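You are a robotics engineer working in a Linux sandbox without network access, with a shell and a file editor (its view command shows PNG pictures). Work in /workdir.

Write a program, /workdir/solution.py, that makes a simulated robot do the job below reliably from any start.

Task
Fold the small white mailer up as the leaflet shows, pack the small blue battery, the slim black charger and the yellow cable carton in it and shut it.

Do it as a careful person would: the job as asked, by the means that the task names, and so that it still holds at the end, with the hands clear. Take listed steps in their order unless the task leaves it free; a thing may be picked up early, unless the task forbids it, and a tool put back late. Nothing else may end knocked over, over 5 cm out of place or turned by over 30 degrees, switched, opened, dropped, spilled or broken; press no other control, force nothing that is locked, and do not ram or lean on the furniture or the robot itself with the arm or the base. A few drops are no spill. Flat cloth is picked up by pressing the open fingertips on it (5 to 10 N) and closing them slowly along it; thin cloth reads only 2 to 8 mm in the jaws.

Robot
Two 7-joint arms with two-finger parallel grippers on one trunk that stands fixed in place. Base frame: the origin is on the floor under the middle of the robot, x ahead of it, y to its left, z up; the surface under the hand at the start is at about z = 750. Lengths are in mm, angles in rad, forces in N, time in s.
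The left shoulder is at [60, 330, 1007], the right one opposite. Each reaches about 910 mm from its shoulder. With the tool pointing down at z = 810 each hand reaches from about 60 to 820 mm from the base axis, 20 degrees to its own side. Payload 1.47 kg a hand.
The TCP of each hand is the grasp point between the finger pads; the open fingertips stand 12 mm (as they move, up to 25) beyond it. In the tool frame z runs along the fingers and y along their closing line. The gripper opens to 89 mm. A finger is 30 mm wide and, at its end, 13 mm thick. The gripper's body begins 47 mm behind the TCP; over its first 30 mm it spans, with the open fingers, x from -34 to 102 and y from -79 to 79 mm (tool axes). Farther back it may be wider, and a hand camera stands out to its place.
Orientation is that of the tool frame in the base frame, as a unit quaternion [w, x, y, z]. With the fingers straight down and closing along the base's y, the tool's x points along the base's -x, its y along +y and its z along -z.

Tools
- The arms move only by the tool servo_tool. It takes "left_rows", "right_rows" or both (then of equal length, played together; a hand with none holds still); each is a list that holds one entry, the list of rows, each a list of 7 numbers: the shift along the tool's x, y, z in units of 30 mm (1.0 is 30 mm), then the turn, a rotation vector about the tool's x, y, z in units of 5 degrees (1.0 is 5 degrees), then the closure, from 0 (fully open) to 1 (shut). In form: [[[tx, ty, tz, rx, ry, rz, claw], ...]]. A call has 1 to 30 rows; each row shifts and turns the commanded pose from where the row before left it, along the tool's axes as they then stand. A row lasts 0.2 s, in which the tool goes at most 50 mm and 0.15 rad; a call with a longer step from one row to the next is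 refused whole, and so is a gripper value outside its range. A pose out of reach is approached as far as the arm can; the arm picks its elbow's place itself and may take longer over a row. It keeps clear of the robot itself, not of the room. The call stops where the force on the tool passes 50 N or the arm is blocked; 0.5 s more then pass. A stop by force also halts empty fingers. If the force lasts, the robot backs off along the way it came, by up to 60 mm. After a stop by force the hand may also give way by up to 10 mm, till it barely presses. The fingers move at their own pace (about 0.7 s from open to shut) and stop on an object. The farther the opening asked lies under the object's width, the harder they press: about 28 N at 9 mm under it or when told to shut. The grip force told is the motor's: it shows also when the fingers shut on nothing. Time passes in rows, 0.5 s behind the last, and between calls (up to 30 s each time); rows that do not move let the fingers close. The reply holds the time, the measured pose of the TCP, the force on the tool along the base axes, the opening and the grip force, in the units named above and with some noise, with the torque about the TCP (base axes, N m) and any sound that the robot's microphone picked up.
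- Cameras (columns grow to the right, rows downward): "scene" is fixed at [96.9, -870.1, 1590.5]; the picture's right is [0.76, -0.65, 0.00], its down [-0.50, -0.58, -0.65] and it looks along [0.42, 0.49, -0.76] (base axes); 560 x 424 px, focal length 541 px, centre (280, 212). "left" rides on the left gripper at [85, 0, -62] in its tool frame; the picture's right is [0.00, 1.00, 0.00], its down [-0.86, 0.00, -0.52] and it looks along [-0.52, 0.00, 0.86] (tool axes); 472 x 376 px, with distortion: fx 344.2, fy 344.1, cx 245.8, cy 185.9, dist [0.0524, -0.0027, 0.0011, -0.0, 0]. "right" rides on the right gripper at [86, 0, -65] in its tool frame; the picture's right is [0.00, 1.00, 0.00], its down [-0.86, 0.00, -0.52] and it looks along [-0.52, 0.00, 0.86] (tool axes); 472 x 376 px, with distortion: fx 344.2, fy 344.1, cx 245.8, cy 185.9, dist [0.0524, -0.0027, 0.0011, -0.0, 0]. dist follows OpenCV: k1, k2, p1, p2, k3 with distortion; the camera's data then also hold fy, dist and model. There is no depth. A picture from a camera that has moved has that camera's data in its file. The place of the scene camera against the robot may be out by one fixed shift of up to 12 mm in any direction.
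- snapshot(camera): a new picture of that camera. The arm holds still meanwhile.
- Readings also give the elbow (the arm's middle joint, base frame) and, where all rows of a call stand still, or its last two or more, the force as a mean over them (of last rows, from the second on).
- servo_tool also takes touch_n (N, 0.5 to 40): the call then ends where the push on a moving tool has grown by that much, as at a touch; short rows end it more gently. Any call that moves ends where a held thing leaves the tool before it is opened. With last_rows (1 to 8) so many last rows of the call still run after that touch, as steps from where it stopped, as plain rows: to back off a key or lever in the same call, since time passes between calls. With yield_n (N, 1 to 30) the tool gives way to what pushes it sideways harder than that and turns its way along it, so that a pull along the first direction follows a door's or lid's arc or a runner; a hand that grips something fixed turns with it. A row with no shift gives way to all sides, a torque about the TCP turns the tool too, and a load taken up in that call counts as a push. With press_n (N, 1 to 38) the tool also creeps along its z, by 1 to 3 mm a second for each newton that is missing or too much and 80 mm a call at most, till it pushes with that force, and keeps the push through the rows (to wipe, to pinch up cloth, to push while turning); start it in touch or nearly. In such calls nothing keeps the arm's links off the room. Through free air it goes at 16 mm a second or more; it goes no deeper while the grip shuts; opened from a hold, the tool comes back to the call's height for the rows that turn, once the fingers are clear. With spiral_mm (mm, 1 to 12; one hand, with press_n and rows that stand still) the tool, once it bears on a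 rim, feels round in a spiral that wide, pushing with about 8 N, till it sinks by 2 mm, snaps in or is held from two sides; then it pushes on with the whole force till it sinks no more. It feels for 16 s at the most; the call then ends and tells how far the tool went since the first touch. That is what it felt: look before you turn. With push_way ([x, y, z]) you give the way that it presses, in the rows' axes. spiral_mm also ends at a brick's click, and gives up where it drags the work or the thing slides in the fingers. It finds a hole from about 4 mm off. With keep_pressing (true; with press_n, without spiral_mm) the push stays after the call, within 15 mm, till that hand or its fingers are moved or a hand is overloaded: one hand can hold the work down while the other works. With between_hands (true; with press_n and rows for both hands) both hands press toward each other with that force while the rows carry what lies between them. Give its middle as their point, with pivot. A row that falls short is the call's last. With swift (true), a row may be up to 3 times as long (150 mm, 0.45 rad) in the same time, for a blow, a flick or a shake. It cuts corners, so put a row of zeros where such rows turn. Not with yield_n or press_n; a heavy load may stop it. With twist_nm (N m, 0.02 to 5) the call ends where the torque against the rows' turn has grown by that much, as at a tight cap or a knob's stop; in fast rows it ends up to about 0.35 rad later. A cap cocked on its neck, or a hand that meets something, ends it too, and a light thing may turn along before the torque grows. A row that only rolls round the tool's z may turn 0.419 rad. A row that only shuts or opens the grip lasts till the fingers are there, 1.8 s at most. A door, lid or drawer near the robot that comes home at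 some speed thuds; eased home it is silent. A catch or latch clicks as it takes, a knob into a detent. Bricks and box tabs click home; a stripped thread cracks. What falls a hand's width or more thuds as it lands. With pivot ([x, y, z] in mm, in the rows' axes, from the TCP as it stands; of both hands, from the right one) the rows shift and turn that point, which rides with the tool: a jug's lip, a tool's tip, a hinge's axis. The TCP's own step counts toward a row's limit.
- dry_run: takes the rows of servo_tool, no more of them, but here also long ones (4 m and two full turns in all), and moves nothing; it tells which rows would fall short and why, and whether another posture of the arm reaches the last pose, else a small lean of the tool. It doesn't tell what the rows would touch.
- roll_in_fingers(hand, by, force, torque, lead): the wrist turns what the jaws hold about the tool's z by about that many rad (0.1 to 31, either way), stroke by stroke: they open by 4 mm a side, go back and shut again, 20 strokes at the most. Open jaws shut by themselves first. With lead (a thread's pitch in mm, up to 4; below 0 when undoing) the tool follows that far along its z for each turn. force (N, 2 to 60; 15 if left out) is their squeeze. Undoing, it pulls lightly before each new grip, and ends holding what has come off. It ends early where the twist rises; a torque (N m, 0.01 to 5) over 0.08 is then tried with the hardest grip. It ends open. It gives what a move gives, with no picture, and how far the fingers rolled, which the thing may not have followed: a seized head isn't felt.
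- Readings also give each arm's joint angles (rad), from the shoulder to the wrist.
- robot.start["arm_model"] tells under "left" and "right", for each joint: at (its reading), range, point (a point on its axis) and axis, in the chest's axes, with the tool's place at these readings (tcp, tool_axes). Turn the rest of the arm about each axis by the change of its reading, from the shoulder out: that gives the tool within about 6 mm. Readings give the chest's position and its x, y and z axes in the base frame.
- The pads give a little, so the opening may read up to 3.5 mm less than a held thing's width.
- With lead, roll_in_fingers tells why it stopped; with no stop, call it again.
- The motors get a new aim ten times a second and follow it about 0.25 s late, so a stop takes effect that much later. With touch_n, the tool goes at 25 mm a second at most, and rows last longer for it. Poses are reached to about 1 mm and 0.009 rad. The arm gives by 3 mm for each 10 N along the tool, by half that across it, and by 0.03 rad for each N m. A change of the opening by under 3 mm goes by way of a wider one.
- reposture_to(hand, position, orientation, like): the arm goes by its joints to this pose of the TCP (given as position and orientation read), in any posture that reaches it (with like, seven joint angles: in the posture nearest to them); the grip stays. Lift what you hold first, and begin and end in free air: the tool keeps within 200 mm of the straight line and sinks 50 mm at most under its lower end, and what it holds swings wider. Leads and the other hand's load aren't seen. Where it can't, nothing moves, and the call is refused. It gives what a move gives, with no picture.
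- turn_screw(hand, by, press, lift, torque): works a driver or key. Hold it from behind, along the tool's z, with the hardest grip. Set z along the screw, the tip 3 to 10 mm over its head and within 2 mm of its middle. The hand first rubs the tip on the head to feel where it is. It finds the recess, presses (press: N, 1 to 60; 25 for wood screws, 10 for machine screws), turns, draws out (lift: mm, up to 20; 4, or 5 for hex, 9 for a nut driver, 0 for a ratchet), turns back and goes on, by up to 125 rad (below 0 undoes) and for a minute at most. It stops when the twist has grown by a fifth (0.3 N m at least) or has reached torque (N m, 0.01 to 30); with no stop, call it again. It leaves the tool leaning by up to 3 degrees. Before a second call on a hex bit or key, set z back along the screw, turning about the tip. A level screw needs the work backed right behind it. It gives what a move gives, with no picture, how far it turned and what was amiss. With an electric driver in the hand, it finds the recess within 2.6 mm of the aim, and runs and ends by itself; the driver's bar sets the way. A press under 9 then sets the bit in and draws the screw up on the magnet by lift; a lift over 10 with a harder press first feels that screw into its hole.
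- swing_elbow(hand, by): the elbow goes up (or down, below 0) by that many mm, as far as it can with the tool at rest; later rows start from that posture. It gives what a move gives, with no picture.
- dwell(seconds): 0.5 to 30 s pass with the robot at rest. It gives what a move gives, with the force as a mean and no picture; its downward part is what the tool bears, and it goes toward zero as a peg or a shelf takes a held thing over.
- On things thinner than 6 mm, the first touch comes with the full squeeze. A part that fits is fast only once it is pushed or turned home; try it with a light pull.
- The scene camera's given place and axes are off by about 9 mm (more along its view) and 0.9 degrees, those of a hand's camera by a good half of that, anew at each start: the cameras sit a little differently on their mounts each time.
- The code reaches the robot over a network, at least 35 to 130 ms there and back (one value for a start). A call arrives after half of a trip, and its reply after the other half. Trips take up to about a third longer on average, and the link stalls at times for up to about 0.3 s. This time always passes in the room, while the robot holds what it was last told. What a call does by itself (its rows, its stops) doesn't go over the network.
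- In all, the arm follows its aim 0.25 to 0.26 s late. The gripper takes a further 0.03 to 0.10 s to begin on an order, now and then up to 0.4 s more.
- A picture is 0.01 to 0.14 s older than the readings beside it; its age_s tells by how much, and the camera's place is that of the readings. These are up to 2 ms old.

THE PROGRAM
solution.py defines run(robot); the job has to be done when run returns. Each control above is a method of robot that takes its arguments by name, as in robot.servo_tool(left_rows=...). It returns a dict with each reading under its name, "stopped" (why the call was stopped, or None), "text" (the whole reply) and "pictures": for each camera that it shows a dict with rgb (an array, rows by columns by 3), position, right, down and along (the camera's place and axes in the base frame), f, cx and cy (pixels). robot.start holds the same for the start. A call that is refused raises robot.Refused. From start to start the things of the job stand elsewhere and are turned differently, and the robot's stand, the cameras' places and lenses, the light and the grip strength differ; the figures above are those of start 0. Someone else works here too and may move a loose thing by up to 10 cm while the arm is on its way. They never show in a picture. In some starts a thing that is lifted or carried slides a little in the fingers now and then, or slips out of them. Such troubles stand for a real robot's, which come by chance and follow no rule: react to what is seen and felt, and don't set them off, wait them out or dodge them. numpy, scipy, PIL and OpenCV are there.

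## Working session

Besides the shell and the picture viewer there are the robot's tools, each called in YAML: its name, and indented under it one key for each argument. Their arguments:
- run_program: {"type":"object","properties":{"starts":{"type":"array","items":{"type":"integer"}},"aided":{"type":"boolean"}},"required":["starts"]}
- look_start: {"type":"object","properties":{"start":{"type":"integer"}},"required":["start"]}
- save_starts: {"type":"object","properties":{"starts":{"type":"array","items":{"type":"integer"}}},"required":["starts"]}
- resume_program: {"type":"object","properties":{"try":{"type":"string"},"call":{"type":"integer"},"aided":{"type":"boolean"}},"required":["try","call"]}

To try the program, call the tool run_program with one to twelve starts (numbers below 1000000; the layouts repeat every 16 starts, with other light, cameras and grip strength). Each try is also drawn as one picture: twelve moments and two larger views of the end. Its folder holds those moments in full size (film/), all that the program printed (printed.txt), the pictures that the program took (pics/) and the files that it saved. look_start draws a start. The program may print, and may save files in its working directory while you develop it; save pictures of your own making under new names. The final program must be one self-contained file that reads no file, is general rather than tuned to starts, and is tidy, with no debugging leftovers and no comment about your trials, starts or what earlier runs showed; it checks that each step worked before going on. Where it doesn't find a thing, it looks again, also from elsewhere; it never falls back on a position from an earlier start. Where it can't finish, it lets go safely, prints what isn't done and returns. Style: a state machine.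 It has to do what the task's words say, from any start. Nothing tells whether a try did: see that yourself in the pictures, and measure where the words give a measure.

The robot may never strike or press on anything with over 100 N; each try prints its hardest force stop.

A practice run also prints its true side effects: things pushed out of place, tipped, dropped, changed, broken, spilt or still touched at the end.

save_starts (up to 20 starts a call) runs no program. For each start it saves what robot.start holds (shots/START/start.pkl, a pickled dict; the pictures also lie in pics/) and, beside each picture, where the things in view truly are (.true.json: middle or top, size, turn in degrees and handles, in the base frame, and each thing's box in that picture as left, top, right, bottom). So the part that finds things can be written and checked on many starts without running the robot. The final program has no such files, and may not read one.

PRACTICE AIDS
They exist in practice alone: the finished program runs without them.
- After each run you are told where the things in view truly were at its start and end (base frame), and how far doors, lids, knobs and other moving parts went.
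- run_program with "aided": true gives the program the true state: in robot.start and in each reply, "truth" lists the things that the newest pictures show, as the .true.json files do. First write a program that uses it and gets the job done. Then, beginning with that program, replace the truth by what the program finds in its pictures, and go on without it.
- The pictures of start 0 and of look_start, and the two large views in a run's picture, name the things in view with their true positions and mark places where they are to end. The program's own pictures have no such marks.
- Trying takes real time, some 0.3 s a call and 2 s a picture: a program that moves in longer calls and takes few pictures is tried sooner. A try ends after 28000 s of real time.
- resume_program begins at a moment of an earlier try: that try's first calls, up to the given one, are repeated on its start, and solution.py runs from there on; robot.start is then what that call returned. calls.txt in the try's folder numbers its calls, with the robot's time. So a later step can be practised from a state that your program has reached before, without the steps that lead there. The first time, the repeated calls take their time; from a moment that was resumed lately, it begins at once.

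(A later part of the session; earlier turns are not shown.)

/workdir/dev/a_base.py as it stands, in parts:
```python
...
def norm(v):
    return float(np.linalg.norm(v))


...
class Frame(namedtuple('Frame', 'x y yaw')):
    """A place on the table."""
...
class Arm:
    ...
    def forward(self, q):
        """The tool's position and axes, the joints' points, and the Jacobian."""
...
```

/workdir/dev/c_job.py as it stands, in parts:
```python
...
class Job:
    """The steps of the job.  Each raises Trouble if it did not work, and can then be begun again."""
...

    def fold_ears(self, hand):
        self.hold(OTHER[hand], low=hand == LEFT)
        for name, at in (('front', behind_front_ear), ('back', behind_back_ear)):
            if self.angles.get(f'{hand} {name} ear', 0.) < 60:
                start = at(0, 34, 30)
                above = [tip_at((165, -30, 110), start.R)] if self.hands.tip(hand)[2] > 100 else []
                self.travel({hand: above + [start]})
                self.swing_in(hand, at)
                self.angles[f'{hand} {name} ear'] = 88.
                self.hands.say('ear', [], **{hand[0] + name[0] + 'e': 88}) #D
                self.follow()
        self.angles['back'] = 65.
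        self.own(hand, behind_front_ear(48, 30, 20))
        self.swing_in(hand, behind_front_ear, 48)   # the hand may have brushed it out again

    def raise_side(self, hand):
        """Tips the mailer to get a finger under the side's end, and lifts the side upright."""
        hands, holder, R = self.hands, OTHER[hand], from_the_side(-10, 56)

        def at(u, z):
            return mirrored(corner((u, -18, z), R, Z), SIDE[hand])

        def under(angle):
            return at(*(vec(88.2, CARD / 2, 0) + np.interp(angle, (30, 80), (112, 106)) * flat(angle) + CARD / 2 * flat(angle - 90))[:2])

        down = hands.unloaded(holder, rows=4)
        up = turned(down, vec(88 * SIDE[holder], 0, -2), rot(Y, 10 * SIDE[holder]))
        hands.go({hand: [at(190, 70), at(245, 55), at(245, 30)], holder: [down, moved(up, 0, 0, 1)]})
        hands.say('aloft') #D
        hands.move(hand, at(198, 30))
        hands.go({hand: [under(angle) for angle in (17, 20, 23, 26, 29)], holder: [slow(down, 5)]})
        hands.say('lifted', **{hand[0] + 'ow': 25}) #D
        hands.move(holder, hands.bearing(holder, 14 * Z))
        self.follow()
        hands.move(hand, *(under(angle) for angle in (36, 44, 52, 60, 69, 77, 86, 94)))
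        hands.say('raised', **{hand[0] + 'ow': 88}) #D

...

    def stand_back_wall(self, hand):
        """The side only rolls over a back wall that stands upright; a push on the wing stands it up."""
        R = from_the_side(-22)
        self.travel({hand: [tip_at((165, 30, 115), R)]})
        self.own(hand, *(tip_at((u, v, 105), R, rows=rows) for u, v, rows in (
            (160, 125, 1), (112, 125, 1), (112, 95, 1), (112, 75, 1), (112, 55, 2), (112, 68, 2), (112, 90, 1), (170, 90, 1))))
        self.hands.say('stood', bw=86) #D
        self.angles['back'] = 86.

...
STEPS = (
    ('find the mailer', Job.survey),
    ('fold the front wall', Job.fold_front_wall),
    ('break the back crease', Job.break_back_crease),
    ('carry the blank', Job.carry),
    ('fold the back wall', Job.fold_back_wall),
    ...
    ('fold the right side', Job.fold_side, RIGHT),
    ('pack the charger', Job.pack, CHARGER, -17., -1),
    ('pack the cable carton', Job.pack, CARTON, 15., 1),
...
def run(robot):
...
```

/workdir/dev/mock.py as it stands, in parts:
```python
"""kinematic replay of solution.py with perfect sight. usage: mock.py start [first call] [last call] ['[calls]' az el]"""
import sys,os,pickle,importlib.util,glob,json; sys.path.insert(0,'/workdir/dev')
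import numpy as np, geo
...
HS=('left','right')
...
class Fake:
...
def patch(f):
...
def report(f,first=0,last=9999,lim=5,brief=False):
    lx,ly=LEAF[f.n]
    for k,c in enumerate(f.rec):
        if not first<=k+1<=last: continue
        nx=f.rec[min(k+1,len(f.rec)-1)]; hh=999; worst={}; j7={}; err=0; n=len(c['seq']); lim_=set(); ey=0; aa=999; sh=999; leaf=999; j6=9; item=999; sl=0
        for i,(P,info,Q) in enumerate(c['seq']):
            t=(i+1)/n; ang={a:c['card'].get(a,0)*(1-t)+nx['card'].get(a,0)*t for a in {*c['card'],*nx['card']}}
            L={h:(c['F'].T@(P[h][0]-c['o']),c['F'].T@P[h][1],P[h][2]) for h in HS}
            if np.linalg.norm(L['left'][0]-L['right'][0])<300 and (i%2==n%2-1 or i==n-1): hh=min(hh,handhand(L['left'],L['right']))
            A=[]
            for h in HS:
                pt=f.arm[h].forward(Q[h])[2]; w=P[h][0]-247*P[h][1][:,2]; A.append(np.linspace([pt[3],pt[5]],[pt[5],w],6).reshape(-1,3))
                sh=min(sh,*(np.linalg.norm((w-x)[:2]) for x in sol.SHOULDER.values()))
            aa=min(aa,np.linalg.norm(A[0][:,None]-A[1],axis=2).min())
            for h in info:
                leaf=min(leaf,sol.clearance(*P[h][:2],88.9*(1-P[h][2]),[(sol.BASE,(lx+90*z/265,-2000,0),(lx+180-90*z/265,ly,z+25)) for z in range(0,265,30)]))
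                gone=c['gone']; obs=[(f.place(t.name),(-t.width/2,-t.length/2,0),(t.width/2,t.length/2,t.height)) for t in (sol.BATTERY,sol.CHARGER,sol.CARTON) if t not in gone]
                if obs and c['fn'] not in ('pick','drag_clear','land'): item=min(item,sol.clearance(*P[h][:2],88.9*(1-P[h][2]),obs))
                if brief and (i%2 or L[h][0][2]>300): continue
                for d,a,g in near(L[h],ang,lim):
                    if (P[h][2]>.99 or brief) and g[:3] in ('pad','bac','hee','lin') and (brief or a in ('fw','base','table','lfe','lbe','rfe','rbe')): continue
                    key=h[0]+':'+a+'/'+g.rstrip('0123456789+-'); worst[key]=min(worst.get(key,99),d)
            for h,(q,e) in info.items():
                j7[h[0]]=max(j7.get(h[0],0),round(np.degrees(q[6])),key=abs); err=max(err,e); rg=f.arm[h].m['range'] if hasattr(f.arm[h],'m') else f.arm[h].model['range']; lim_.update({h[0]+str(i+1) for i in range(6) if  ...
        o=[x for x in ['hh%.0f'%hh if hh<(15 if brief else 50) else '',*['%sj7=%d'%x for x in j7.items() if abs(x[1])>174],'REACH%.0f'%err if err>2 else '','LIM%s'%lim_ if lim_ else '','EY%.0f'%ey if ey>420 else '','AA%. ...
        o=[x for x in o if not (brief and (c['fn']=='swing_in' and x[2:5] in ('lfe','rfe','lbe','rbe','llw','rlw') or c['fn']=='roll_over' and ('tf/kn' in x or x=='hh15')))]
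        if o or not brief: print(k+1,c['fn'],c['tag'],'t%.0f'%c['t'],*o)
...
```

```bash
cd /workdir; cat > dev/mj.py <<'E'
import sys; sys.path.insert(0,'/workdir/dev')
from mock import *
def trial(n,home):
    f=Fake(n); patch(f); sol.STOP='pack the charger'
    sv=sol.Job.survey
    def s2(s): sv(s); s.home=sol.Frame(*home,-90.)
    sol.STEPS=(('find the mailer',s2),)+sol.STEPS[1:]
    sol.run(f); print(home)
    for k,c in enumerate(f.rec):
        if c['fn'] in('stand_back_wall','raise_side','hold','fold_ears','swing_in'):
            for h in HS:
                if h in c['seq'][0][1]:
                    Q=np.array([x[2][h] for x in c['seq']]); i=Q[:,3].argmax()
                    if Q[i,3]>float(sys.argv[4]): pt=f.arm[h].forward(Q[i])[2]; print(k,c['fn'],c['tag'],h,i,len(Q),Q[i].round(2),'elbow',pt[3].round(),'wrist',pt[5].round(),'d',round(np.linalg.norm(pt[5]-pt[0])))
trial(int(sys.argv[1]),(float(sys.argv[2]),float(sys.argv[3])))
E
export OMP_NUM_THREADS=1; (python3 dev/mj.py 15 342 5 2.55 > /tmp/a1 & python3 dev/mj.py 14 344 -43 2.55 > /tmp/a2; wait; python3 dev/mj.py 0 341 -33 2.55 > /tmp/a3 & python3 dev/mj.py 7 347 93 2.55 > /tmp/a4; wait); cat /tmp/a[1-4] | cut -c1-170
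```

```text
(342.0, 5.0)
62 hold  right 0 5 [ 0.25 -0.58 -0.09  2.76  0.48  0.94  1.46] elbow [ -53. -363. 1280.] wrist [ 266. -301. 1149.] d 253
63 hold * right 0 16 [ 0.24 -0.58  0.32  2.59  0.2   1.11  1.81] elbow [ -61. -342. 1279.] wrist [ 243. -187. 1196.] d 300
64 hold * right 2 3 [ 0.08 -0.74  0.08  2.79  0.66  1.11 -1.59] elbow [ -98. -338. 1259.] wrist [ 239. -298. 1169.] d 244
65 hold * right 2 3 [-0.32 -0.54  0.    2.85  1.01  1.46 -2.26] elbow [ -42. -297. 1285.] wrist [ 250. -392. 1114.] d 227
66 hold  left 3 13 [ 0.25 -0.6   0.29  2.61  0.18  1.12  0.07] elbow [ -64.  346. 1277.] wrist [ 242.  196. 1196.] d 295
67 hold * left 2 3 [ 0.09 -0.74  0.03  2.79  0.63  1.12 -1.59] elbow [ -99.  342. 1259.] wrist [ 239.  307. 1169.] d 243
68 hold * left 2 3 [-0.36 -0.53  0.    2.83  0.98  1.49 -2.28] elbow [ -36.  294. 1286.] wrist [ 251.  402. 1115.] d 231
72 hold  left 0 2 [-0.52 -0.68  1.54  2.6   0.95  0.77 -1.31] elbow [ -73.  194. 1236.] wrist [ 191.   64. 1044.] d 298
73 hold  left 0 2 [-0.52 -0.68  1.54  2.6   0.95  0.77 -1.31] elbow [ -73.  194. 1236.] wrist [ 191.   64. 1044.] d 298
74 hold held right 0 1 [-0.32 -0.54  0.    2.85  1.01  1.46 -2.26] elbow [ -42. -297. 1285.] wrist [ 250. -392. 1114.] d 227
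75 fold_ears  right 0 6 [-0.27 -0.35  0.02  2.77  0.99  1.43 -2.42] elbow [  12. -316. 1300.] wrist [ 286. -387. 1093.] d 248
76 swing_in round 0.0 right 18 21 [-0.03  0.18  0.29  2.82  1.81  1.05 -2.75] elbow [ 163. -318. 1286.] wrist [ 281. -270.  959.] d 234
77 swing_in ear right 0 9 [-0.04  0.19  0.27  2.8   1.78  1.05 -2.74] elbow [ 166. -320. 1285.] wrist [ 287. -275.  959.] d 239
78 fold_ears  right 3 5 [-0.21  0.28  0.12  2.65  1.65  1.1  -2.91] elbow [ 190. -351. 1274.] wrist [ 337. -355.  955.] d 283
79 swing_in round 0.0 right 4 21 [-0.17  0.24  0.18  2.8   1.9   1.13 -3.05] elbow [ 179. -341. 1279.] wrist [ 293. -326.  947.] d 241
80 swing_in ear right 5 7 [-0.19  0.28  0.16  2.74  1.68  1.15 -3.02] elbow [ 190. -346. 1274.] wrist [ 309. -336.  944.] d 257
81 fold_ears  right 0 5 [-0.22  0.25  0.1   2.73  1.47  1.15 -2.97] elbow [ 182. -352. 1277.] wrist [ 314. -359.  952.] d 262
82 swing_in round 0.0 right 14 17 [-0.04  0.18  0.3   2.82  1.81  1.04 -2.75] elbow [ 163. -319. 1286.] wrist [ 281. -270.  959.] d 234
83 swing_in rest right 0 9 [-0.05  0.19  0.28  2.8   1.78  1.05 -2.74] elbow [ 166. -321. 1285.] wrist [ 287. -275.  959.] d 239
85 hold * left 2 3 [ 0.26 -0.41  0.69  2.58  0.25  0.84 -0.84] elbow [ -26.  318. 1292.] wrist [ 200.   97. 1139.] d 303
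86 hold * left 0 3 [ 0.44 -0.4   0.51  2.57  0.16  0.87 -0.77] elbow [ -15.  337. 1295.] wrist [ 202.  101. 1152.] d 306
88 hold * left 3 4 [ 0.38 -0.8   0.08  2.89  0.69  0.88 -1.36] elbow [-102.  390. 1249.] wrist [ 205.  255. 1145.] d 214
89 hold * left 0 5 [ 0.23 -0.74  0.06  2.88  0.75  1.   -1.54] elbow [ -96.  364. 1258.] wrist [ 223.  278. 1140.] d 217
90 hold  right 5 12 [-0.16 -0.46  0.23  2.71  0.91  1.24 -2.15] elbow [ -21. -305. 1292.] wrist [ 293. -305. 1135.] d 267
91 hold * right 19 20 [ 0.4  -0.55  0.15  2.59  0.09  1.1   2.23] elbow [ -43. -365. 1284.] wrist [ 255. -200. 1196.] d 301
92 hold  right 0 1 [ 0.43 -0.64  0.1   2.61  0.19  1.12  2.19] elbow [ -63. -381. 1273.] wrist [ 239. -213. 1212.] d 296
96 hold  right 0 2 [ 0.5  -0.02  0.4   2.75  0.11  0.27  2.36] elbow [  88. -292. 1301.] wrist [ 218. -132. 1017.] d 254
97 hold  right 0 2 [ 0.5  -0.02  0.4   2.75  0.11  0.27  2.36] elbow [  88. -292. 1301.] wrist [ 218. -132. 1017.] d 254
98 hold held left 0 1 [-0.36 -0.53  0.    2.83  0.98  1.49 -2.28] elbow [ -36.  294. 1286.] wrist [ 251.  402. 1115.] d 231
99 fold_ears  left 0 6 [-0.31 -0.34  0.02  2.76  0.96  1.45 -2.43] elbow [  16.  314. 1301.] wrist [ 286.  397. 1093.] d 252
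100 swing_in round 0.0 left 18 21 [-0.08  0.18  0.29  2.83  1.76  1.05 -2.75] elbow [ 162.  323. 1286.] wrist [281. 280. 959.] d 232
101 swing_in ear left 0 9 [-0.09  0.19  0.28  2.81  1.73  1.05 -2.74] elbow [ 165.  325. 1285.] wrist [287. 285. 959.] d 237
102 fold_ears  left 3 5 [-0.25  0.28  0.12  2.65  1.61  1.1  -2.91] elbow [ 189.  356. 1274.] wrist [337. 365. 955.] d 284
103 swing_in round 0.0 left 4 21 [-0.22  0.24  0.19  2.8   1.86  1.13 -3.04] elbow [ 179.  346. 1279.] wrist [293. 336. 947.] d 241
104 swing_in ear left 5 7 [-0.23  0.28  0.16  2.74  1.64  1.15 -3.02] elbow [ 189.  351. 1274.] wrist [308. 346. 944.] d 257
105 fold_ears  left 0 5 [-0.26  0.26  0.11  2.72  1.43  1.15 -2.97] elbow [ 182.  357. 1277.] wrist [314. 369. 952.] d 263
106 swing_in round 0.0 left 14 17 [-0.09  0.18  0.3   2.83  1.76  1.05 -2.75] elbow [ 162.  323. 1286.] wrist [281. 280. 959.] d 232
107 swing_in rest left 0 9 [-0.1   0.19  0.29  2.81  1.73  1.05 -2.74] elbow [ 165.  325. 1285.] wrist [287. 285. 959.] d 237
108 hold  right 0 2 [ 0.5  -0.02  0.4   2.75  0.11  0.27  2.36] elbow [  88. -292. 1301.] wrist [ 218. -132. 1017.] d 254
109 hold  right 0 2 [ 0.5  -0.02  0.4   2.75  0.11  0.27  2.36] elbow [  88. -292. 1301.] wrist [ 218. -132. 1017.] d 254
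110 hold held left 3 4 [-0.36 -0.53 -0.    2.83  0.98  1.49 -2.28] elbow [ -36.  294. 1286.] wrist [ 251.  402. 1115.] d 231
111 stand_back_wall  left 2 3 [-0.26 -0.23  0.06  2.94  1.58  1.18 -2.68] elbow [  46.  323. 1304.] wrist [ 255.  369. 1026.] d 200
112 stand_back_wall stood left 8 14 [-0.14 -0.11  0.19  2.86  1.84  1.08 -2.73] elbow [  80.  322. 1304.] wrist [ 283.  317. 1017.] d 224
113 raise_side aloft left 2 8 [-0.3  -0.16  0.05  2.92  1.26  1.06 -2.7 ] elbow [  65.  329. 1305.] wrist [ 258.  381. 1016.] d 205
113 raise_side aloft right 7 8 [ 0.63 -0.07  0.34  2.81  0.87  0.17  1.69] elbow [  74. -298. 1302.] wrist [ 196. -135. 1017.] d 238
114 raise_side  left 1 2 [-0.31  0.05  0.04  2.87  1.33  1.01 -2.88] elbow [ 125.  349. 1297.] wrist [271. 389. 980.] d 221
115 raise_side lifted left 4 5 [-0.29 -0.08  0.06  2.91  1.31  1.03 -2.77] elbow [  87.  335. 1303.] wrist [ 263.  378. 1002.] d 209
115 raise_side lifted right 0 5 [ 0.6  -0.06  0.35  2.81  0.7   0.18  1.84] elbow [  76. -297. 1302.] wrist [ 198. -136. 1015.] d 238
116 raise_side  right 0 2 [ 0.49 -0.02  0.41  2.75  0.11  0.27  2.36] elbow [  88. -292. 1301.] wrist [ 218. -132. 1017.] d 254
117 raise_side raised left 4 8 [-0.15 -0.36  0.2   2.97  1.45  1.02 -2.52] elbow [   8.  311. 1299.] wrist [ 246.  321. 1041.] d 189
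130 hold  right 0 5 [ 0.53 -0.41  0.38  2.66  0.26  0.74  2.27] elbow [ -12. -349. 1295.] wrist [ 206. -127. 1133.] d 280
131 hold * right 0 17 [ 0.41 -0.56  0.18  2.6   0.11  1.1   1.9 ] elbow [ -47. -366. 1282.] wrist [ 246. -193. 1196.] d 299
132 hold * right 2 3 [ 0.08 -0.74  0.08  2.79  0.66  1.11 -1.59] elbow [ -98. -338. 1259.] wrist [ 239. -298. 1169.] d 244
133 hold * right 2 3 [-0.32 -0.54  0.    2.85  1.01  1.46 -2.26] elbow [ -42. -297. 1285.] wrist [ 250. -392. 1114.] d 227
135 hold * left 1 2 [ 0.24 -0.6   0.3   2.61  0.19  1.12 -2.73] elbow [ -65.  345. 1277.] wrist [ 242.  195. 1196.] d 295
136 hold * left 0 27 [ 0.25 -0.6   0.29  2.61  0.18  1.12 -2.55] elbow [ -65.  346. 1277.] wrist [ 243.  196. 1196.] d 295
137 hold  left 0 1 [ 0.41 -0.66  0.1   2.62  0.19  1.13  2.16] elbow [ -69.  380. 1270.] wrist [ 238.  221. 1212.] d 293
141 hold  left 0 2 [ 0.48 -0.04  0.41  2.78  0.15  0.27  2.31] elbow [  82.  295. 1302.] wrist [ 215.  139. 1017.] d 247
142 hold  left 0 2 [ 0.48 -0.04  0.41  2.78  0.15  0.27  2.31] elbow [  82.  295. 1302.] wrist [ 215.  139. 1017.] d 247
143 hold held right 0 1 [-0.32 -0.54  0.    2.85  1.01  1.46 -2.26] elbow [ -42. -297. 1285.] wrist [ 250. -392. 1114.] d 227
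144 raise_side aloft left 7 8 [ 0.65 -0.09  0.3   2.83  0.89  0.18  1.66] elbow [  70.  303. 1303.] wrist [ 196.  142. 1017.] d 232
144 raise_side aloft right 2 8 [-0.29 -0.3   0.06  2.93  1.19  1.14 -2.56] elbow [  26. -317. 1302.] wrist [ 253. -376. 1041.] d 202
145 raise_side  right 1 2 [-0.29  0.05  0.06  2.87  1.37  1.   -2.88] elbow [ 124. -346. 1297.] wrist [ 271. -379.  980.] d 219
146 raise_side lifted left 0 5 [ 0.61 -0.08  0.32  2.83  0.73  0.18  1.8 ] elbow [  71.  301. 1303.] wrist [ 197.  143. 1016.] d 232
146 raise_side lifted right 4 5 [-0.27 -0.09  0.08  2.91  1.36  1.02 -2.77] elbow [  86. -333. 1303.] wrist [ 263. -368. 1002.] d 207
147 raise_side  left 0 2 [ 0.47 -0.04  0.41  2.78  0.15  0.27  2.31] elbow [  82.  295. 1302.] wrist [ 215.  139. 1017.] d 247
148 raise_side raised right 4 8 [-0.12 -0.36  0.22  2.97  1.5   1.   -2.51] elbow [   7. -312. 1299.] wrist [ 246. -311. 1041.] d 190
(344.0, -43.0)
59 hold  right 0 5 [ 0.21 -0.6  -0.22  2.75  0.37  1.    1.39] elbow [ -58. -366. 1278.] wrist [ 269. -344. 1152.] d 255
60 hold * right 0 16 [ 0.21 -0.66  0.22  2.66  0.15  1.14  1.7 ] elbow [ -79. -348. 1270.] wrist [ 243. -228. 1196.] d 282
61 hold * right 2 3 [-0.13 -0.73  0.08  2.77  0.63  1.23 -1.74] elbow [ -95. -305. 1260.] wrist [ 244. -336. 1175.] d 249
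62 hold * right 0 3 [-0.26 -0.64  0.05  2.77  0.72  1.34 -1.95] elbow [ -67. -294. 1274.] wrist [ 256. -368. 1158.] d 250
64 hold * left 2 3 [ 0.37 -0.69 -0.04  2.78  0.61  0.95 -1.42] elbow [ -75.  385. 1266.] wrist [ 240.  271. 1162.] d 245
65 hold * left 3 4 [-0.14 -0.58  0.    2.88  1.11  1.35 -2.19] elbow [ -56.  314. 1281.] wrist [ 248.  356. 1111.] d 217
71 hold held right 0 1 [-0.5  -0.45  0.    2.76  0.89  1.56 -2.35] elbow [ -10. -292. 1294.] wrist [ 257. -438. 1118.] d 251
72 fold_ears  right 5 6 [-0.37  0.24  0.1   2.71  0.88  1.23 -2.96] elbow [ 173. -368. 1280.] wrist [ 312. -400.  958.] d 266
73 swing_in round 0.0 right 18 21 [-0.24  0.17  0.28  2.84  1.6   1.08 -2.75] elbow [ 160. -339. 1287.] wrist [ 283. -318.  959.] d 228
74 swing_in ear right 0 9 [-0.25  0.18  0.27  2.82  1.57  1.08 -2.74] elbow [ 163. -341. 1286.] wrist [ 289. -323.  959.] d 234
75 fold_ears  right 3 5 [-0.4   0.3   0.14  2.62  1.47  1.13 -2.89] elbow [ 188. -376. 1272.] wrist [ 338. -403.  955.] d 292
76 swing_in round 0.0 right 4 21 [-0.38  0.25  0.19  2.78  1.69  1.14 -3.03] elbow [ 177. -366. 1278.] wrist [ 294. -373.  947.] d 245
77 swing_in ear right 4 7 [-0.34  0.29  0.22  2.73  1.57  1.14 -3.01] elbow [ 189. -364. 1273.] wrist [ 310. -360.  944.] d 259
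78 fold_ears  right 0 5 [-0.42  0.28  0.12  2.69  1.28  1.18 -2.95] elbow [ 181. -377. 1275.] wrist [ 315. -407.  952.] d 272
79 swing_in round 0.0 right 14 17 [-0.25  0.17  0.29  2.84  1.59  1.08 -2.75] elbow [ 160. -340. 1287.] wrist [ 283. -318.  959.] d 228
80 swing_in rest right 0 9 [-0.26  0.18  0.28  2.82  1.57  1.08 -2.74] elbow [ 163. -342. 1286.] wrist [ 289. -323.  959.] d 234
85 hold * left 3 4 [ 0.65 -0.67  0.    2.84  0.65  0.69 -1.21] elbow [ -51.  415. 1270.] wrist [ 208.  217. 1139.] d 228
86 hold * left 1 2 [ 0.29 -0.74  0.    2.91  1.    0.96 -1.7 ] elbow [ -91.  375. 1259.] wrist [ 222.  282. 1130.] d 209
87 hold * left 0 2 [ 0.08 -0.66  0.    2.89  1.06  1.15 -1.95] elbow [ -77.  341. 1271.] wrist [ 239.  316. 1121.] d 213
88 hold  right 1 3 [-0.39  0.02  0.12  2.62  0.94  1.4  -2.62] elbow [ 116. -346. 1299.] wrist [ 340. -407. 1036.] d 292
89 hold * right 1 2 [-0.11 -0.55  0.13  2.71  0.67  1.22 -1.99] elbow [ -48. -312. 1284.] wrist [ 280. -318. 1159.] d 268
90 hold * right 0 3 [ 0.03 -0.59  0.14  2.69  0.48  1.19 -1.77] elbow [ -59. -326. 1280.] wrist [ 273. -287. 1172.] d 273
91 hold * right 0 18 [ 0.29 -0.65  0.15  2.66  0.1   1.13 -1.16] elbow [ -73. -362. 1271.] wrist [ 244. -231. 1196.] d 282
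92 hold  right 0 1 [ 0.29 -0.72  0.1   2.65  0.19  1.17  2.03] elbow [ -90. -369. 1261.] wrist [ 237. -250. 1213.] d 283
96 hold  right 0 2 [ 0.42 -0.12  0.41  2.86  0.31  0.27  2.11] elbow [  62. -306. 1304.] wrist [ 208. -165. 1018.] d 222
97 hold  right 0 2 [ 0.42 -0.12  0.41  2.86  0.31  0.27  2.11] elbow [  62. -306. 1304.] wrist [ 208. -165. 1018.] d 222
98 hold held left 0 1 [-0.14 -0.58  0.    2.88  1.11  1.35 -2.19] elbow [ -56.  314. 1281.] wrist [ 248.  356. 1111.] d 217
99 fold_ears  left 0 6 [-0.1  -0.37  0.01  2.8   1.09  1.34 -2.37] elbow [   4.  324. 1299.] wrist [ 285.  351. 1090.] d 241
100 swing_in round 0.0 left 18 21 [ 0.14  0.21  0.26  2.77  1.95  1.02 -2.75] elbow [ 167.  301. 1283.] wrist [283. 232. 959.] d 248
101 swing_in ear left 0 9 [ 0.13  0.22  0.25  2.76  1.92  1.02 -2.74] elbow [ 170.  302. 1282.] wrist [289. 237. 959.] d 252
102 fold_ears  left 3 5 [-0.04  0.28  0.08  2.65  1.78  1.08 -2.91] elbow [ 192.  331. 1274.] wrist [340. 317. 955.] d 285
103 swing_in round 0.0 left 4 21 [ 0.01  0.25  0.16  2.78  2.06  1.11 -3.05] elbow [ 182.  320. 1278.] wrist [295. 288. 948.] d 246
104 swing_in ear left 6 7 [-0.05  0.28  0.08  2.74  1.74  1.16 -3.02] elbow [ 191.  333. 1274.] wrist [310. 322. 944.] d 258
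105 fold_ears  left 0 5 [-0.05  0.26  0.08  2.72  1.62  1.13 -2.97] elbow [ 185.  332. 1277.] wrist [316. 322. 952.] d 262
106 swing_in round 0.0 left 14 17 [ 0.14  0.21  0.27  2.77  1.95  1.02 -2.75] elbow [ 167.  301. 1283.] wrist [283. 232. 959.] d 248
107 swing_in rest left 0 9 [ 0.12  0.22  0.26  2.76  1.92  1.02 -2.74] elbow [ 170.  303. 1282.] wrist [289. 237. 959.] d 252
108 hold  right 0 2 [ 0.42 -0.12  0.41  2.86  0.31  0.27  2.11] elbow [  62. -306. 1304.] wrist [ 208. -165. 1018.] d 222
109 hold  right 0 2 [ 0.42 -0.12  0.41  2.86  0.31  0.27  2.11] elbow [  62. -306. 1304.] wrist [ 208. -165. 1018.] d 222
110 hold held left 3 4 [-0.13 -0.58 -0.01  2.88  1.11  1.34 -2.19] elbow [ -56.  315. 1281.] wrist [ 248.  356. 1111.] d 217
111 stand_back_wall  left 1 3 [-0.06 -0.41  0.06  2.95  1.54  1.1  -2.46] elbow [  -7.  323. 1297.] wrist [ 248.  330. 1056.] d 195
112 stand_back_wall stood left 0 14 [-0.03 -0.11  0.07  2.83  1.81  1.07 -2.7 ] elbow [  80.  327. 1304.] wrist [ 290.  320. 1023.] d 231
113 raise_side aloft left 2 8 [-0.07 -0.18  0.05  2.94  1.47  0.98 -2.68] elbow [  60.  327. 1305.] wrist [ 259.  333. 1016.] d 199
113 raise_side aloft right 7 8 [ 0.66 -0.17  0.19  2.9   0.93  0.21  1.54] elbow [  55. -321. 1305.] wrist [ 197. -172. 1020.] d 210
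114 raise_side  left 1 2 [-0.09  0.04  0.03  2.88  1.55  0.97 -2.88] elbow [ 124.  334. 1298.] wrist [273. 341. 980.] d 215
115 raise_side lifted left 4 5 [-0.06 -0.09  0.06  2.92  1.53  0.96 -2.76] elbow [  85.  328. 1304.] wrist [ 264.  330. 1002.] d 204
115 raise_side lifted right 0 5 [ 0.63 -0.16  0.23  2.9   0.8   0.21  1.66] elbow [  56. -318. 1304.] wrist [ 197. -171. 1019.] d 211
116 raise_side  right 0 2 [ 0.43 -0.12  0.41  2.86  0.3   0.27  2.12] elbow [  62. -306. 1304.] wrist [ 209. -165. 1018.] d 222
117 raise_side raised left 2 8 [ 0.02 -0.26  0.13  2.95  1.57  0.94 -2.59] elbow [  34.  323. 1304.] wrist [ 252.  301. 1030.] d 196
130 hold  right 0 5 [ 0.45 -0.55  0.35  2.76  0.31  0.79  2.12] elbow [ -49. -363. 1282.] wrist [ 201. -166. 1133.] d 251
131 hold * right 0 17 [ 0.29 -0.65  0.15  2.66  0.1   1.13  1.76] elbow [ -73. -362. 1271.] wrist [ 244. -231. 1196.] d 282
132 hold * right 2 3 [-0.13 -0.73  0.08  2.77  0.63  1.23 -1.74] elbow [ -95. -305. 1260.] wrist [ 244. -336. 1175.] d 249
133 hold * right 0 3 [-0.26 -0.64  0.05  2.77  0.72  1.34 -1.95] elbow [ -67. -294. 1274.] wrist [ 256. -368. 1158.] d 250
< truncated lines 122-139 >
...7. 1262.] wrist [ 237.  275. 1166.] d 244
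69 hold * left 2 3 [-0.19 -0.59  0.    2.88  1.08  1.38 -2.21] elbow [ -57.  308. 1280.] wrist [ 246.  366. 1112.] d 216
75 hold held right 0 1 [-0.47 -0.48  0.    2.79  0.91  1.55 -2.34] elbow [ -19. -290. 1291.] wrist [ 253. -428. 1118.] d 243
76 fold_ears  right 5 6 [-0.34  0.23  0.1   2.73  0.91  1.22 -2.97] elbow [ 172. -364. 1281.] wrist [ 309. -390.  958.] d 260
77 swing_in round 0.0 right 18 21 [-0.2   0.17  0.29  2.85  1.64  1.07 -2.75] elbow [ 159. -335. 1287.] wrist [ 280. -308.  959.] d 226
78 swing_in ear right 0 9 [-0.21  0.18  0.28  2.83  1.62  1.07 -2.74] elbow [ 162. -337. 1286.] wrist [ 286. -313.  959.] d 232
79 fold_ears  right 3 5 [-0.36  0.29  0.14  2.64  1.51  1.12 -2.9 ] elbow [ 187. -371. 1273.] wrist [ 335. -393.  955.] d 287
80 swing_in round 0.0 right 4 21 [-0.34  0.24  0.19  2.8   1.73  1.14 -3.04] elbow [ 176. -361. 1279.] wrist [ 291. -363.  947.] d 241
81 swing_in ear right 4 7 [-0.31  0.28  0.22  2.75  1.62  1.14 -3.02] elbow [ 188. -358. 1274.] wrist [ 307. -350.  944.] d 256
82 fold_ears  right 0 5 [-0.38  0.27  0.12  2.71  1.32  1.17 -2.96] elbow [ 180. -372. 1276.] wrist [ 312. -398.  952.] d 267
83 swing_in round 0.0 right 14 17 [-0.21  0.17  0.3   2.85  1.64  1.07 -2.75] elbow [ 159. -335. 1287.] wrist [ 280. -308.  959.] d 226
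84 swing_in rest right 0 9 [-0.22  0.18  0.29  2.83  1.62  1.07 -2.74] elbow [ 162. -337. 1286.] wrist [ 286. -313.  959.] d 232
89 hold * left 3 4 [ 0.62 -0.71  0.    2.86  0.64  0.72 -1.22] elbow [ -62.  417. 1264.] wrist [ 205.  227. 1139.] d 222
90 hold * left 1 2 [ 0.24 -0.77  0.    2.92  0.98  1.   -1.71] elbow [-100.  369. 1255.] wrist [ 219.  291. 1131.] d 205
91 hold * left 0 2 [ 0.03 -0.68  0.    2.9   1.03  1.19 -1.96] elbow [ -82.  334. 1268.] wrist [ 237.  326. 1122.] d 211
92 hold  right 6 12 [-0.3  -0.55  0.3   2.71  0.79  1.29 -2.13] elbow [ -41. -283. 1283.] wrist [ 284. -317. 1154.] d 268
93 hold * right 20 21 [ 0.28 -0.63  0.15  2.64  0.1   1.12  2.11] elbow [ -67. -359. 1275.] wrist [ 250. -230. 1196.] d 286
94 hold  right 0 1 [ 0.32 -0.72  0.1   2.65  0.19  1.17  2.07] elbow [ -87. -374. 1262.] wrist [ 235. -243. 1213.] d 284
98 hold  right 0 2 [ 0.44 -0.11  0.42  2.85  0.27  0.27  2.17] elbow [  65. -304. 1303.] wrist [ 208. -158. 1017.] d 227
99 hold  right 0 2 [ 0.44 -0.11  0.42  2.85  0.27  0.27  2.17] elbow [  65. -304. 1303.] wrist [ 208. -158. 1017.] d 227
100 hold held left 0 1 [-0.19 -0.59  0.    2.88  1.08  1.38 -2.21] elbow [ -56.  308. 1280.] wrist [ 246.  366. 1112.] d 216
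101 fold_ears  left 0 6 [-0.15 -0.38  0.01  2.8   1.06  1.37 -2.38] elbow [   2.  321. 1299.] wrist [ 282.  361. 1091.] d 240
102 swing_in round 0.0 left 18 21 [ 0.1   0.2   0.27  2.79  1.92  1.03 -2.75] elbow [ 165.  305. 1284.] wrist [280. 242. 959.] d 242
103 swing_in ear left 0 9 [ 0.09  0.2   0.26  2.78  1.89  1.03 -2.74] elbow [ 167.  307. 1284.] wrist [286. 247. 959.] d 246
104 fold_ears  left 3 5 [-0.08  0.28  0.09  2.66  1.75  1.08 -2.92] elbow [ 190.  336. 1274.] wrist [337. 327. 955.] d 282
105 swing_in round 0.0 left 4 21 [-0.04  0.24  0.17  2.79  2.02  1.12 -3.05] elbow [ 180.  326. 1279.] wrist [293. 298. 948.] d 242
106 swing_in ear left 6 7 [-0.1   0.28  0.09  2.75  1.7   1.16 -3.02] elbow [ 190.  338. 1275.] wrist [308. 332. 944.] d 256
107 fold_ears  left 0 5 [-0.09  0.25  0.09  2.73  1.58  1.14 -2.98] elbow [ 183.  337. 1278.] wrist [314. 332. 952.] d 259
108 swing_in round 0.0 left 14 17 [ 0.09  0.2   0.28  2.79  1.92  1.02 -2.75] elbow [ 165.  306. 1284.] wrist [280. 242. 959.] d 242
109 swing_in rest left 0 9 [ 0.08  0.2   0.27  2.78  1.89  1.03 -2.74] elbow [ 168.  308. 1283.] wrist [287. 247. 959.] d 246
110 hold  right 0 2 [ 0.44 -0.11  0.42  2.85  0.27  0.27  2.17] elbow [  65. -304. 1303.] wrist [ 208. -158. 1017.] d 227
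111 hold  right 0 2 [ 0.44 -0.11  0.42  2.85  0.27  0.27  2.17] elbow [  65. -304. 1303.] wrist [ 208. -158. 1017.] d 227
112 hold held left 3 4 [-0.18 -0.59 -0.01  2.88  1.08  1.38 -2.2 ] elbow [ -57.  309. 1280.] wrist [ 246.  366. 1111.] d 216
113 stand_back_wall  left 1 3 [-0.11 -0.42  0.06  2.96  1.5   1.13 -2.46] elbow [ -10.  319. 1296.] wrist [ 245.  340. 1056.] d 192
114 stand_back_wall stood left 0 14 [-0.08 -0.12  0.08  2.84  1.77  1.09 -2.7 ] elbow [  76.  327. 1304.] wrist [ 287.  330. 1023.] d 227
115 raise_side aloft left 2 8 [-0.12 -0.19  0.05  2.95  1.42  1.   -2.68] elbow [  57.  327. 1305.] wrist [ 256.  343. 1016.] d 197
115 raise_side aloft right 7 8 [ 0.68 -0.15  0.21  2.89  0.92  0.2   1.58] elbow [  58. -317. 1304.] wrist [ 194. -164. 1019.] d 214
116 raise_side  left 1 2 [-0.14  0.03  0.04  2.89  1.5   0.98 -2.88] elbow [ 122.  337. 1298.] wrist [270. 351. 980.] d 213
117 raise_side lifted left 4 5 [-0.11 -0.1   0.06  2.93  1.48  0.98 -2.76] elbow [  82.  329. 1304.] wrist [ 262.  340. 1002.] d 202
117 raise_side lifted right 0 5 [ 0.64 -0.15  0.25  2.89  0.79  0.2   1.7 ] elbow [  59. -315. 1304.] wrist [ 195. -164. 1018.] d 214
118 raise_side  right 0 2 [ 0.45 -0.11  0.41  2.85  0.27  0.27  2.17] elbow [  65. -304. 1303.] wrist [ 208. -158. 1017.] d 227
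119 raise_side raised left 3 8 [-0.   -0.32  0.17  2.97  1.57  0.95 -2.54] elbow [  18.  321. 1301.] wrist [ 246.  298. 1036.] d 191
132 hold  right 0 5 [ 0.48 -0.53  0.35  2.75  0.3   0.78  2.16] elbow [ -43. -363. 1284.] wrist [ 199. -158. 1133.] d 255
133 hold * right 0 17 [ 0.33 -0.65  0.15  2.65  0.1   1.13  1.79] elbow [ -70. -366. 1272.] wrist [ 242. -223. 1196.] d 283
134 hold * right 2 3 [-0.09 -0.75  0.08  2.78  0.64  1.21 -1.71] elbow [-101. -311. 1257.] wrist [ 240. -328. 1174.] d 246
135 hold * right 2 3 [-0.47 -0.48  0.    2.79  0.91  1.55 -2.34] elbow [ -19. -290. 1291.] wrist [ 253. -428. 1118.] d 243
137 hold  left 1 2 [ 0.75 -0.49 -0.06  2.55 -0.03  1.08 -2.43] elbow [  -5.  395. 1290.] wrist [ 253.  176. 1196.] d 311
138 hold * left 0 26 [ 0.74 -0.49 -0.05  2.55 -0.03  1.08 -2.25] elbow [  -6.  394. 1290.] wrist [ 253.  177. 1196.] d 311
139 hold  left 0 1 [ 0.51 -0.58  0.11  2.57  0.18  1.09  2.27] elbow [ -45.  382. 1281.] wrist [ 241.  190. 1211.] d 307
143 hold  left 0 2 [0.56 0.04 0.37 2.68 0.01 0.28 2.49] elbow [ 102.  281. 1297.] wrist [ 224.  110. 1016.] d 275
144 hold  left 0 2 [0.56 0.04 0.37 2.68 0.01 0.28 2.49] elbow [ 102.  281. 1297.] wrist [ 224.  110. 1016.] d 275
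145 hold held right 0 1 [-0.47 -0.48  0.    2.79  0.91  1.55 -2.34] elbow [ -19. -290. 1291.] wrist [ 253. -428. 1118.] d 243
146 raise_side aloft left 7 8 [ 0.56 -0.01  0.44  2.75  0.77  0.15  1.83] elbow [  86.  287. 1300.] wrist [ 197.  116. 1014.] d 254
146 raise_side aloft right 3 8 [-0.44 -0.14  0.06  2.89  1.15  1.11 -2.72] elbow [  72. -332. 1304.] wrist [ 258. -409. 1017.] d 214
147 raise_side  right 1 2 [-0.45  0.07  0.06  2.84  1.21  1.04 -2.88] elbow [ 127. -359. 1295.] wrist [ 270. -417.  980.] d 229
148 raise_side lifted left 0 5 [ 0.55 -0.    0.44  2.75  0.58  0.16  1.99] elbow [  89.  287. 1300.] wrist [ 201.  118. 1013.] d 254
148 raise_side lifted right 4 5 [-0.43 -0.06  0.08  2.88  1.2   1.07 -2.78] elbow [  92. -341. 1303.] wrist [ 263. -406. 1003.] d 217
149 raise_side  left 0 2 [0.54 0.04 0.39 2.68 0.   0.28 2.49] elbow [ 102.  281. 1297.] wrist [ 225.  110. 1016.] d 275
150 raise_side raised right 6 8 [-0.22 -0.4   0.28  2.98  1.46  1.06 -2.49] elbow [  -3. -301. 1296.] wrist [ 243. -318. 1046.] d 187
(347.0, 93.0)
61 hold  right 0 27 [ 0.45 -0.46  0.    2.69  0.57  0.79  1.65] elbow [ -14. -366. 1293.] wrist [ 271. -226. 1144.] d 272
62 hold * right 2 3 [ 0.54 -0.59 -0.03  2.74  0.64  0.82 -1.34] elbow [ -42. -393. 1280.] wrist [ 243. -228. 1158.] d 258
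63 hold * right 3 4 [ 0.12 -0.58  0.    2.89  1.27  1.17 -2.13] elbow [ -54. -344. 1281.] wrist [ 248. -308. 1108.] d 215
64 hold  left 3 4 [ 0.24 -0.72  0.05  2.7   0.03  1.16 -0.09] elbow [ -89.  363. 1262.] wrist [ 244.  272. 1196.] d 270
65 hold * left 0 6 [ 0.21 -0.71  0.06  2.7   0.05  1.16 -0.3 ] elbow [ -89.  358. 1263.] wrist [ 245.  273. 1196.] d 271
66 hold * left 2 3 [-0.34 -0.68  0.08  2.72  0.58  1.32 -1.91] elbow [ -74.  279. 1268.] wrist [ 252.  376. 1181.] d 263
67 hold * left 0 2 [-0.49 -0.5   0.04  2.69  0.68  1.48 -2.18] elbow [ -23.  283. 1289.] wrist [ 267.  429. 1154.] d 273
71 hold  left 0 2 [-0.45 -0.87  1.37  2.79  1.12  0.9  -1.61] elbow [-114.  189. 1203.] wrist [ 194.  130. 1043.] d 243
72 hold  left 0 2 [-0.45 -0.87  1.37  2.79  1.12  0.9  -1.61] elbow [-114.  189. 1203.] wrist [ 194.  130. 1043.] d 243
73 hold held right 0 1 [ 0.12 -0.58  0.    2.89  1.27  1.17 -2.13] elbow [ -54. -344. 1281.] wrist [ 248. -308. 1108.] d 215
74 fold_ears  right 0 6 [ 0.14 -0.36 -0.02  2.8   1.24  1.2  -2.32] elbow [   7. -339. 1300.] wrist [ 285. -303. 1088.] d 241
75 swing_in round 0.0 right 18 21 [ 0.37  0.25  0.21  2.69  2.11  0.98 -2.73] elbow [ 171. -275. 1278.] wrist [ 285. -182.  959.] d 273
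76 swing_in ear right 0 9 [ 0.36  0.26  0.2   2.68  2.08  0.98 -2.72] elbow [ 174. -277. 1277.] wrist [ 291. -187.  958.] d 276
77 fold_ears  right 3 5 [ 0.19  0.3   0.03  2.62  1.96  1.05 -2.91] elbow [ 194. -303. 1272.] wrist [ 342. -267.  955.] d 294
78 swing_in round 0.0 right 4 21 [ 0.25  0.27  0.12  2.73  2.26  1.09 -3.04] elbow [ 184. -292. 1275.] wrist [ 298. -238.  947.] d 262
79 swing_in ear right 6 7 [ 0.18  0.29  0.04  2.71  1.93  1.14 -3.01] elbow [ 193. -303. 1272.] wrist [ 313. -272.  944.] d 267
80 fold_ears  right 0 5 [ 0.19  0.27  0.03  2.7   1.81  1.11 -2.97] elbow [ 186. -304. 1275.] wrist [ 318. -272.  952.] d 271
81 swing_in round 0.0 right 14 17 [ 0.36  0.26  0.22  2.69  2.11  0.98 -2.74] elbow [ 172. -276. 1278.] wrist [ 285. -182.  959.] d 273
82 swing_in rest right 0 9 [ 0.35  0.26  0.2   2.68  2.08  0.98 -2.72] elbow [ 174. -277. 1277.] wrist [ 291. -187.  958.] d 276
84 hold * left 0 3 [-0.11 -0.9   0.86  2.75  0.69  1.09 -1.36] elbow [-143.  267. 1216.] wrist [ 179.  147. 1142.] d 256
85 hold  left 0 1 [ 0.29 -0.68  0.45  2.73  0.27  0.99 -1.05] elbow [ -89.  351. 1264.] wrist [ 195.  171. 1164.] d 261
86 hold * left 3 4 [-0.23 -0.89  0.22  2.88  0.76  1.25 -1.8 ] elbow [-127.  273. 1232.] wrist [ 215.  317. 1161.] d 218
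87 hold * left 0 3 [-0.37 -0.7   0.15  2.8   0.77  1.38 -2.02] elbow [ -76.  268. 1265.] wrist [ 245.  364. 1157.] d 240
88 hold  right 2 3 [ 0.19 -0.13  0.01  2.66  1.28  1.24 -2.41] elbow [  74. -327. 1304.] wrist [ 330. -278. 1069.] d 282
89 hold * right 0 4 [ 0.27 -0.2   0.01  2.65  1.15  1.15 -2.22] elbow [  55. -331. 1305.] wrist [ 321. -257. 1089.] d 283
90 hold * right 0 4 [ 0.59 -0.38  0.    2.58  0.55  0.92 -1.47] elbow [  11. -363. 1299.] wrist [ 279. -184. 1158.] d 303
98 hold held left 0 1 [-0.65 -0.33  0.    2.66  0.78  1.64 -2.44] elbow [  25.  303. 1301.] wrist [ 265.  486. 1122.] d 282
99 fold_ears  left 5 6 [-0.53  0.27  0.09  2.64  0.71  1.28 -2.96] elbow [ 174.  392. 1275.] wrist [314. 450. 958.] d 285
100 swing_in round 0.0 left 18 21 [-0.43  0.18  0.25  2.83  1.37  1.11 -2.73] elbow [ 159.  360. 1286.] wrist [285. 368. 959.] d 233
101 swing_in ear left 0 9 [-0.43  0.19  0.24  2.8   1.35  1.12 -2.72] elbow [ 162.  363. 1285.] wrist [291. 373. 958.] d 240
103 fold_ears * left 1 2 [-0.42  0.36  0.    2.56  1.45  1.22 -2.9 ] elbow [ 199.  392. 1263.] wrist [338. 453. 946.] d 310
104 swing_in round 0.0 left 4 21 [-0.4   0.27  0.02  2.74  1.5   1.2  -2.99] elbow [ 179.  379. 1276.] wrist [294. 422. 947.] d 259
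105 swing_in ear left 2 7 [-0.33  0.3   0.09  2.7   1.44  1.19 -2.99] elbow [ 191.  370. 1271.] wrist [315. 393. 943.] d 270
106 fold_ears  left 0 5 [-0.42  0.31 -0.04  2.62  1.13  1.26 -2.95] elbow [ 187.  389. 1270.] wrist [317. 458. 951.] d 292
107 swing_in round 0.0 left 14 17 [-0.27  0.18  0.1   2.82  1.38  1.14 -2.74] elbow [ 160.  352. 1286.] wrist [285. 368. 959.] d 233
108 swing_in rest left 0 9 [-0.28  0.19  0.09  2.8   1.36  1.14 -2.73] elbow [ 164.  354. 1285.] wrist [291. 373. 958.] d 240
111 hold held left 3 4 [-0.49 -0.33 -0.15  2.66  0.76  1.6  -2.41] elbow [  16.  315. 1301.] wrist [ 263.  487. 1121.] d 281
112 stand_back_wall  left 2 3 [-0.43 -0.1  -0.14  2.81  1.24  1.3  -2.69] elbow [  77.  346. 1304.] wrist [ 261.  458. 1026.] d 239
113 stand_back_wall stood left 8 14 [-0.31 -0.06 -0.01  2.8   1.48  1.21 -2.72] elbow [  94.  341. 1303.] wrist [ 287.  405. 1017.] d 240
114 raise_side aloft left 2 8 [-0.44 -0.03 -0.16  2.77  0.96  1.18 -2.74] elbow [  95.  355. 1302.] wrist [ 266.  469. 1017.] d 249
114 raise_side aloft right 7 8 [0.67 0.13 0.35 2.61 0.42 0.13 2.18] elbow [ 117. -262. 1291.] wrist [ 214.  -79. 1008.] d 294
115 raise_side  left 1 2 [-0.44  0.15 -0.15  2.72  1.02  1.12 -2.88] elbow [ 142.  378. 1289.] wrist [276. 477. 980.] d 263
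116 raise_side lifted left 4 5 [-0.43  0.03 -0.15  2.77  1.    1.14 -2.79] elbow [ 111.  362. 1299.] wrist [ 270.  466. 1003.] d 250
116 raise_side lifted right 0 5 [0.73 0.13 0.28 2.6  0.28 0.16 2.3 ] elbow [ 117. -260. 1291.] wrist [ 220.  -78. 1009.] d 299
118 raise_side raised left 7 8 [-0.23 -0.35  0.06  2.94  1.25  1.09 -2.52] elbow [  12.  316. 1300.] wrist [ 251.  363. 1048.] d 198
132 hold * right 2 3 [ 0.73 -0.61 -0.21  2.75  0.5   0.77 -1.25] elbow [ -26. -422. 1277.] wrist [ 245. -235. 1154.] d 255
133 hold * right 3 4 [ 0.12 -0.58  0.    2.89  1.27  1.17 -2.13] elbow [ -54. -344. 1282.] wrist [ 248. -308. 1108.] d 215
134 hold  left 2 3 [ 0.18 -0.72  0.09  2.7   0.07  1.16 -2.91] elbow [ -92.  353. 1262.] wrist [ 243.  270. 1196.] d 270
135 hold * left 0 26 [ 0.18 -0.72  0.1   2.7   0.07  1.16 -2.73] elbow [ -92.  352. 1262.] wrist [ 243.  270. 1196.] d 270
136 hold  left 0 1 [ 0.11 -0.77  0.09  2.68  0.19  1.22  1.85] elbow [-107.  344. 1253.] wrist [ 237.  287. 1215.] d 277
140 hold  left 0 2 [ 0.34 -0.23  0.4   2.95  0.47  0.3   1.87] elbow [  35.  317. 1303.] wrist [ 204.  198. 1019.] d 195
141 hold  left 0 2 [ 0.34 -0.23  0.4   2.95  0.47  0.3   1.87] elbow [  35.  317. 1303.] wrist [ 204.  198. 1019.] d 195
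142 hold held right 0 1 [ 0.12 -0.58  0.    2.89  1.27  1.17 -2.13] elbow [ -54. -344. 1282.] wrist [ 248. -308. 1108.] d 215
143 raise_side aloft left 7 8 [ 0.57 -0.27  0.13  2.99  0.9   0.28  1.42] elbow [  32.  340. 1303.] wrist [ 201.  212. 1023.] d 184
143 raise_side aloft right 1 8 [ 0.14 -0.41  0.04  2.93  1.44  1.   -2.36] elbow [  -7. -338. 1297.] wrist [ 251. -295. 1062.] d 202
144 raise_side  right 0 2 [ 0.09  0.05 -0.01  2.88  1.67  0.94 -2.88] elbow [ 126. -325. 1297.] wrist [ 276. -314.  980.] d 218
145 raise_side lifted left 0 5 [ 0.53 -0.26  0.18  2.99  0.82  0.27  1.51] elbow [  33.  335. 1303.] wrist [ 200.  210. 1022.] d 185
145 raise_side lifted right 4 5 [ 0.17 -0.07  0.07  2.89  1.75  0.89 -2.76] elbow [  91. -321. 1303.] wrist [ 267. -280. 1002.] d 213
146 raise_side  left 0 2 [ 0.35 -0.23  0.39  2.95  0.46  0.29  1.87] elbow [  36.  317. 1303.] wrist [ 204.  198. 1019.] d 195
147 raise_side raised right 1 8 [ 0.22 -0.17  0.11  2.9   1.77  0.85 -2.65] elbow [  61. -324. 1305.] wrist [ 259. -262. 1022.] d 211
```

```bash
cd /workdir; cat dev/ve.py
```

```text
"""ve.py glob : errors of look fits"""
import sys; exec(open('/workdir/dev/vt.py').read())
from multiprocessing import Pool
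def kind(d):
    a=d['angles']; v=d['views'][0]; eye=Frame(*d['frame']).local(v.eye)
    k='flat' if not a.get('front') else 'front' if not a.get('back') else 'tip' if a.get('tipped') else 'lid19' if a['back']<40 else 'walls' if not a.get('left outer') else 'side1' if not a.get('right outer') else 'box' if not a.get('left wing') else 'wing' if not a.get('flap') else 'flap' if a.get('lid',0)<80 else 'shut'
    return k+('' if k in('flat','front','tip','lid19') else '/front' if eye[1]<-90 else '/out' if abs(eye[0])>130 else '/top')
def one(f):
    d=load(f); e=Eyes(None); v=d['views'][0]; e.mount[v.hand]=v.mount; fr=Frame(*d['frame'])
    if 'true' not in d or norm(fr.origin-d['true'].origin)>12: return None
    if d['angles'].get('back')==80: d['angles']['back']=86.
    pl,an,sh=e.fit([v],fr,d['angles']); t=d['true']
    return kind(d),f[14:],sh,*t.local(pl.origin)[:2],wrap(pl.yaw-t.yaw),len(e.last['miss']) if sh else 0
if __name__=='__main__':
    cv2.setNumThreads(1); R=[r for r in Pool(2).map(one,sorted(glob.glob('/workdir/runs/'+sys.argv[1]+'/look_*.pkl'))) if r]
    for k in sorted({r[0] for r in R}):
        r=[x for x in R if x[0]==k]; a=np.array([x[2:] for x in r]); w=max(r,key=lambda x:np.hypot(x[3],x[4])+abs(x[5])); l=min(r,key=lambda x:x[2])
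        print(f'{k:12}{len(r):3} share {a[:,0].mean():.2f} min {l[2]:.2f} {l[1][:-4]} n{a[:,4].mean():.0f} mean',a[:,1:4].mean(0).round(1),'rms',np.sqrt((a[:,1:4]**2).mean(0)).round(1),'worst',w[1][:-4],np.round(w[3:6],1))
```

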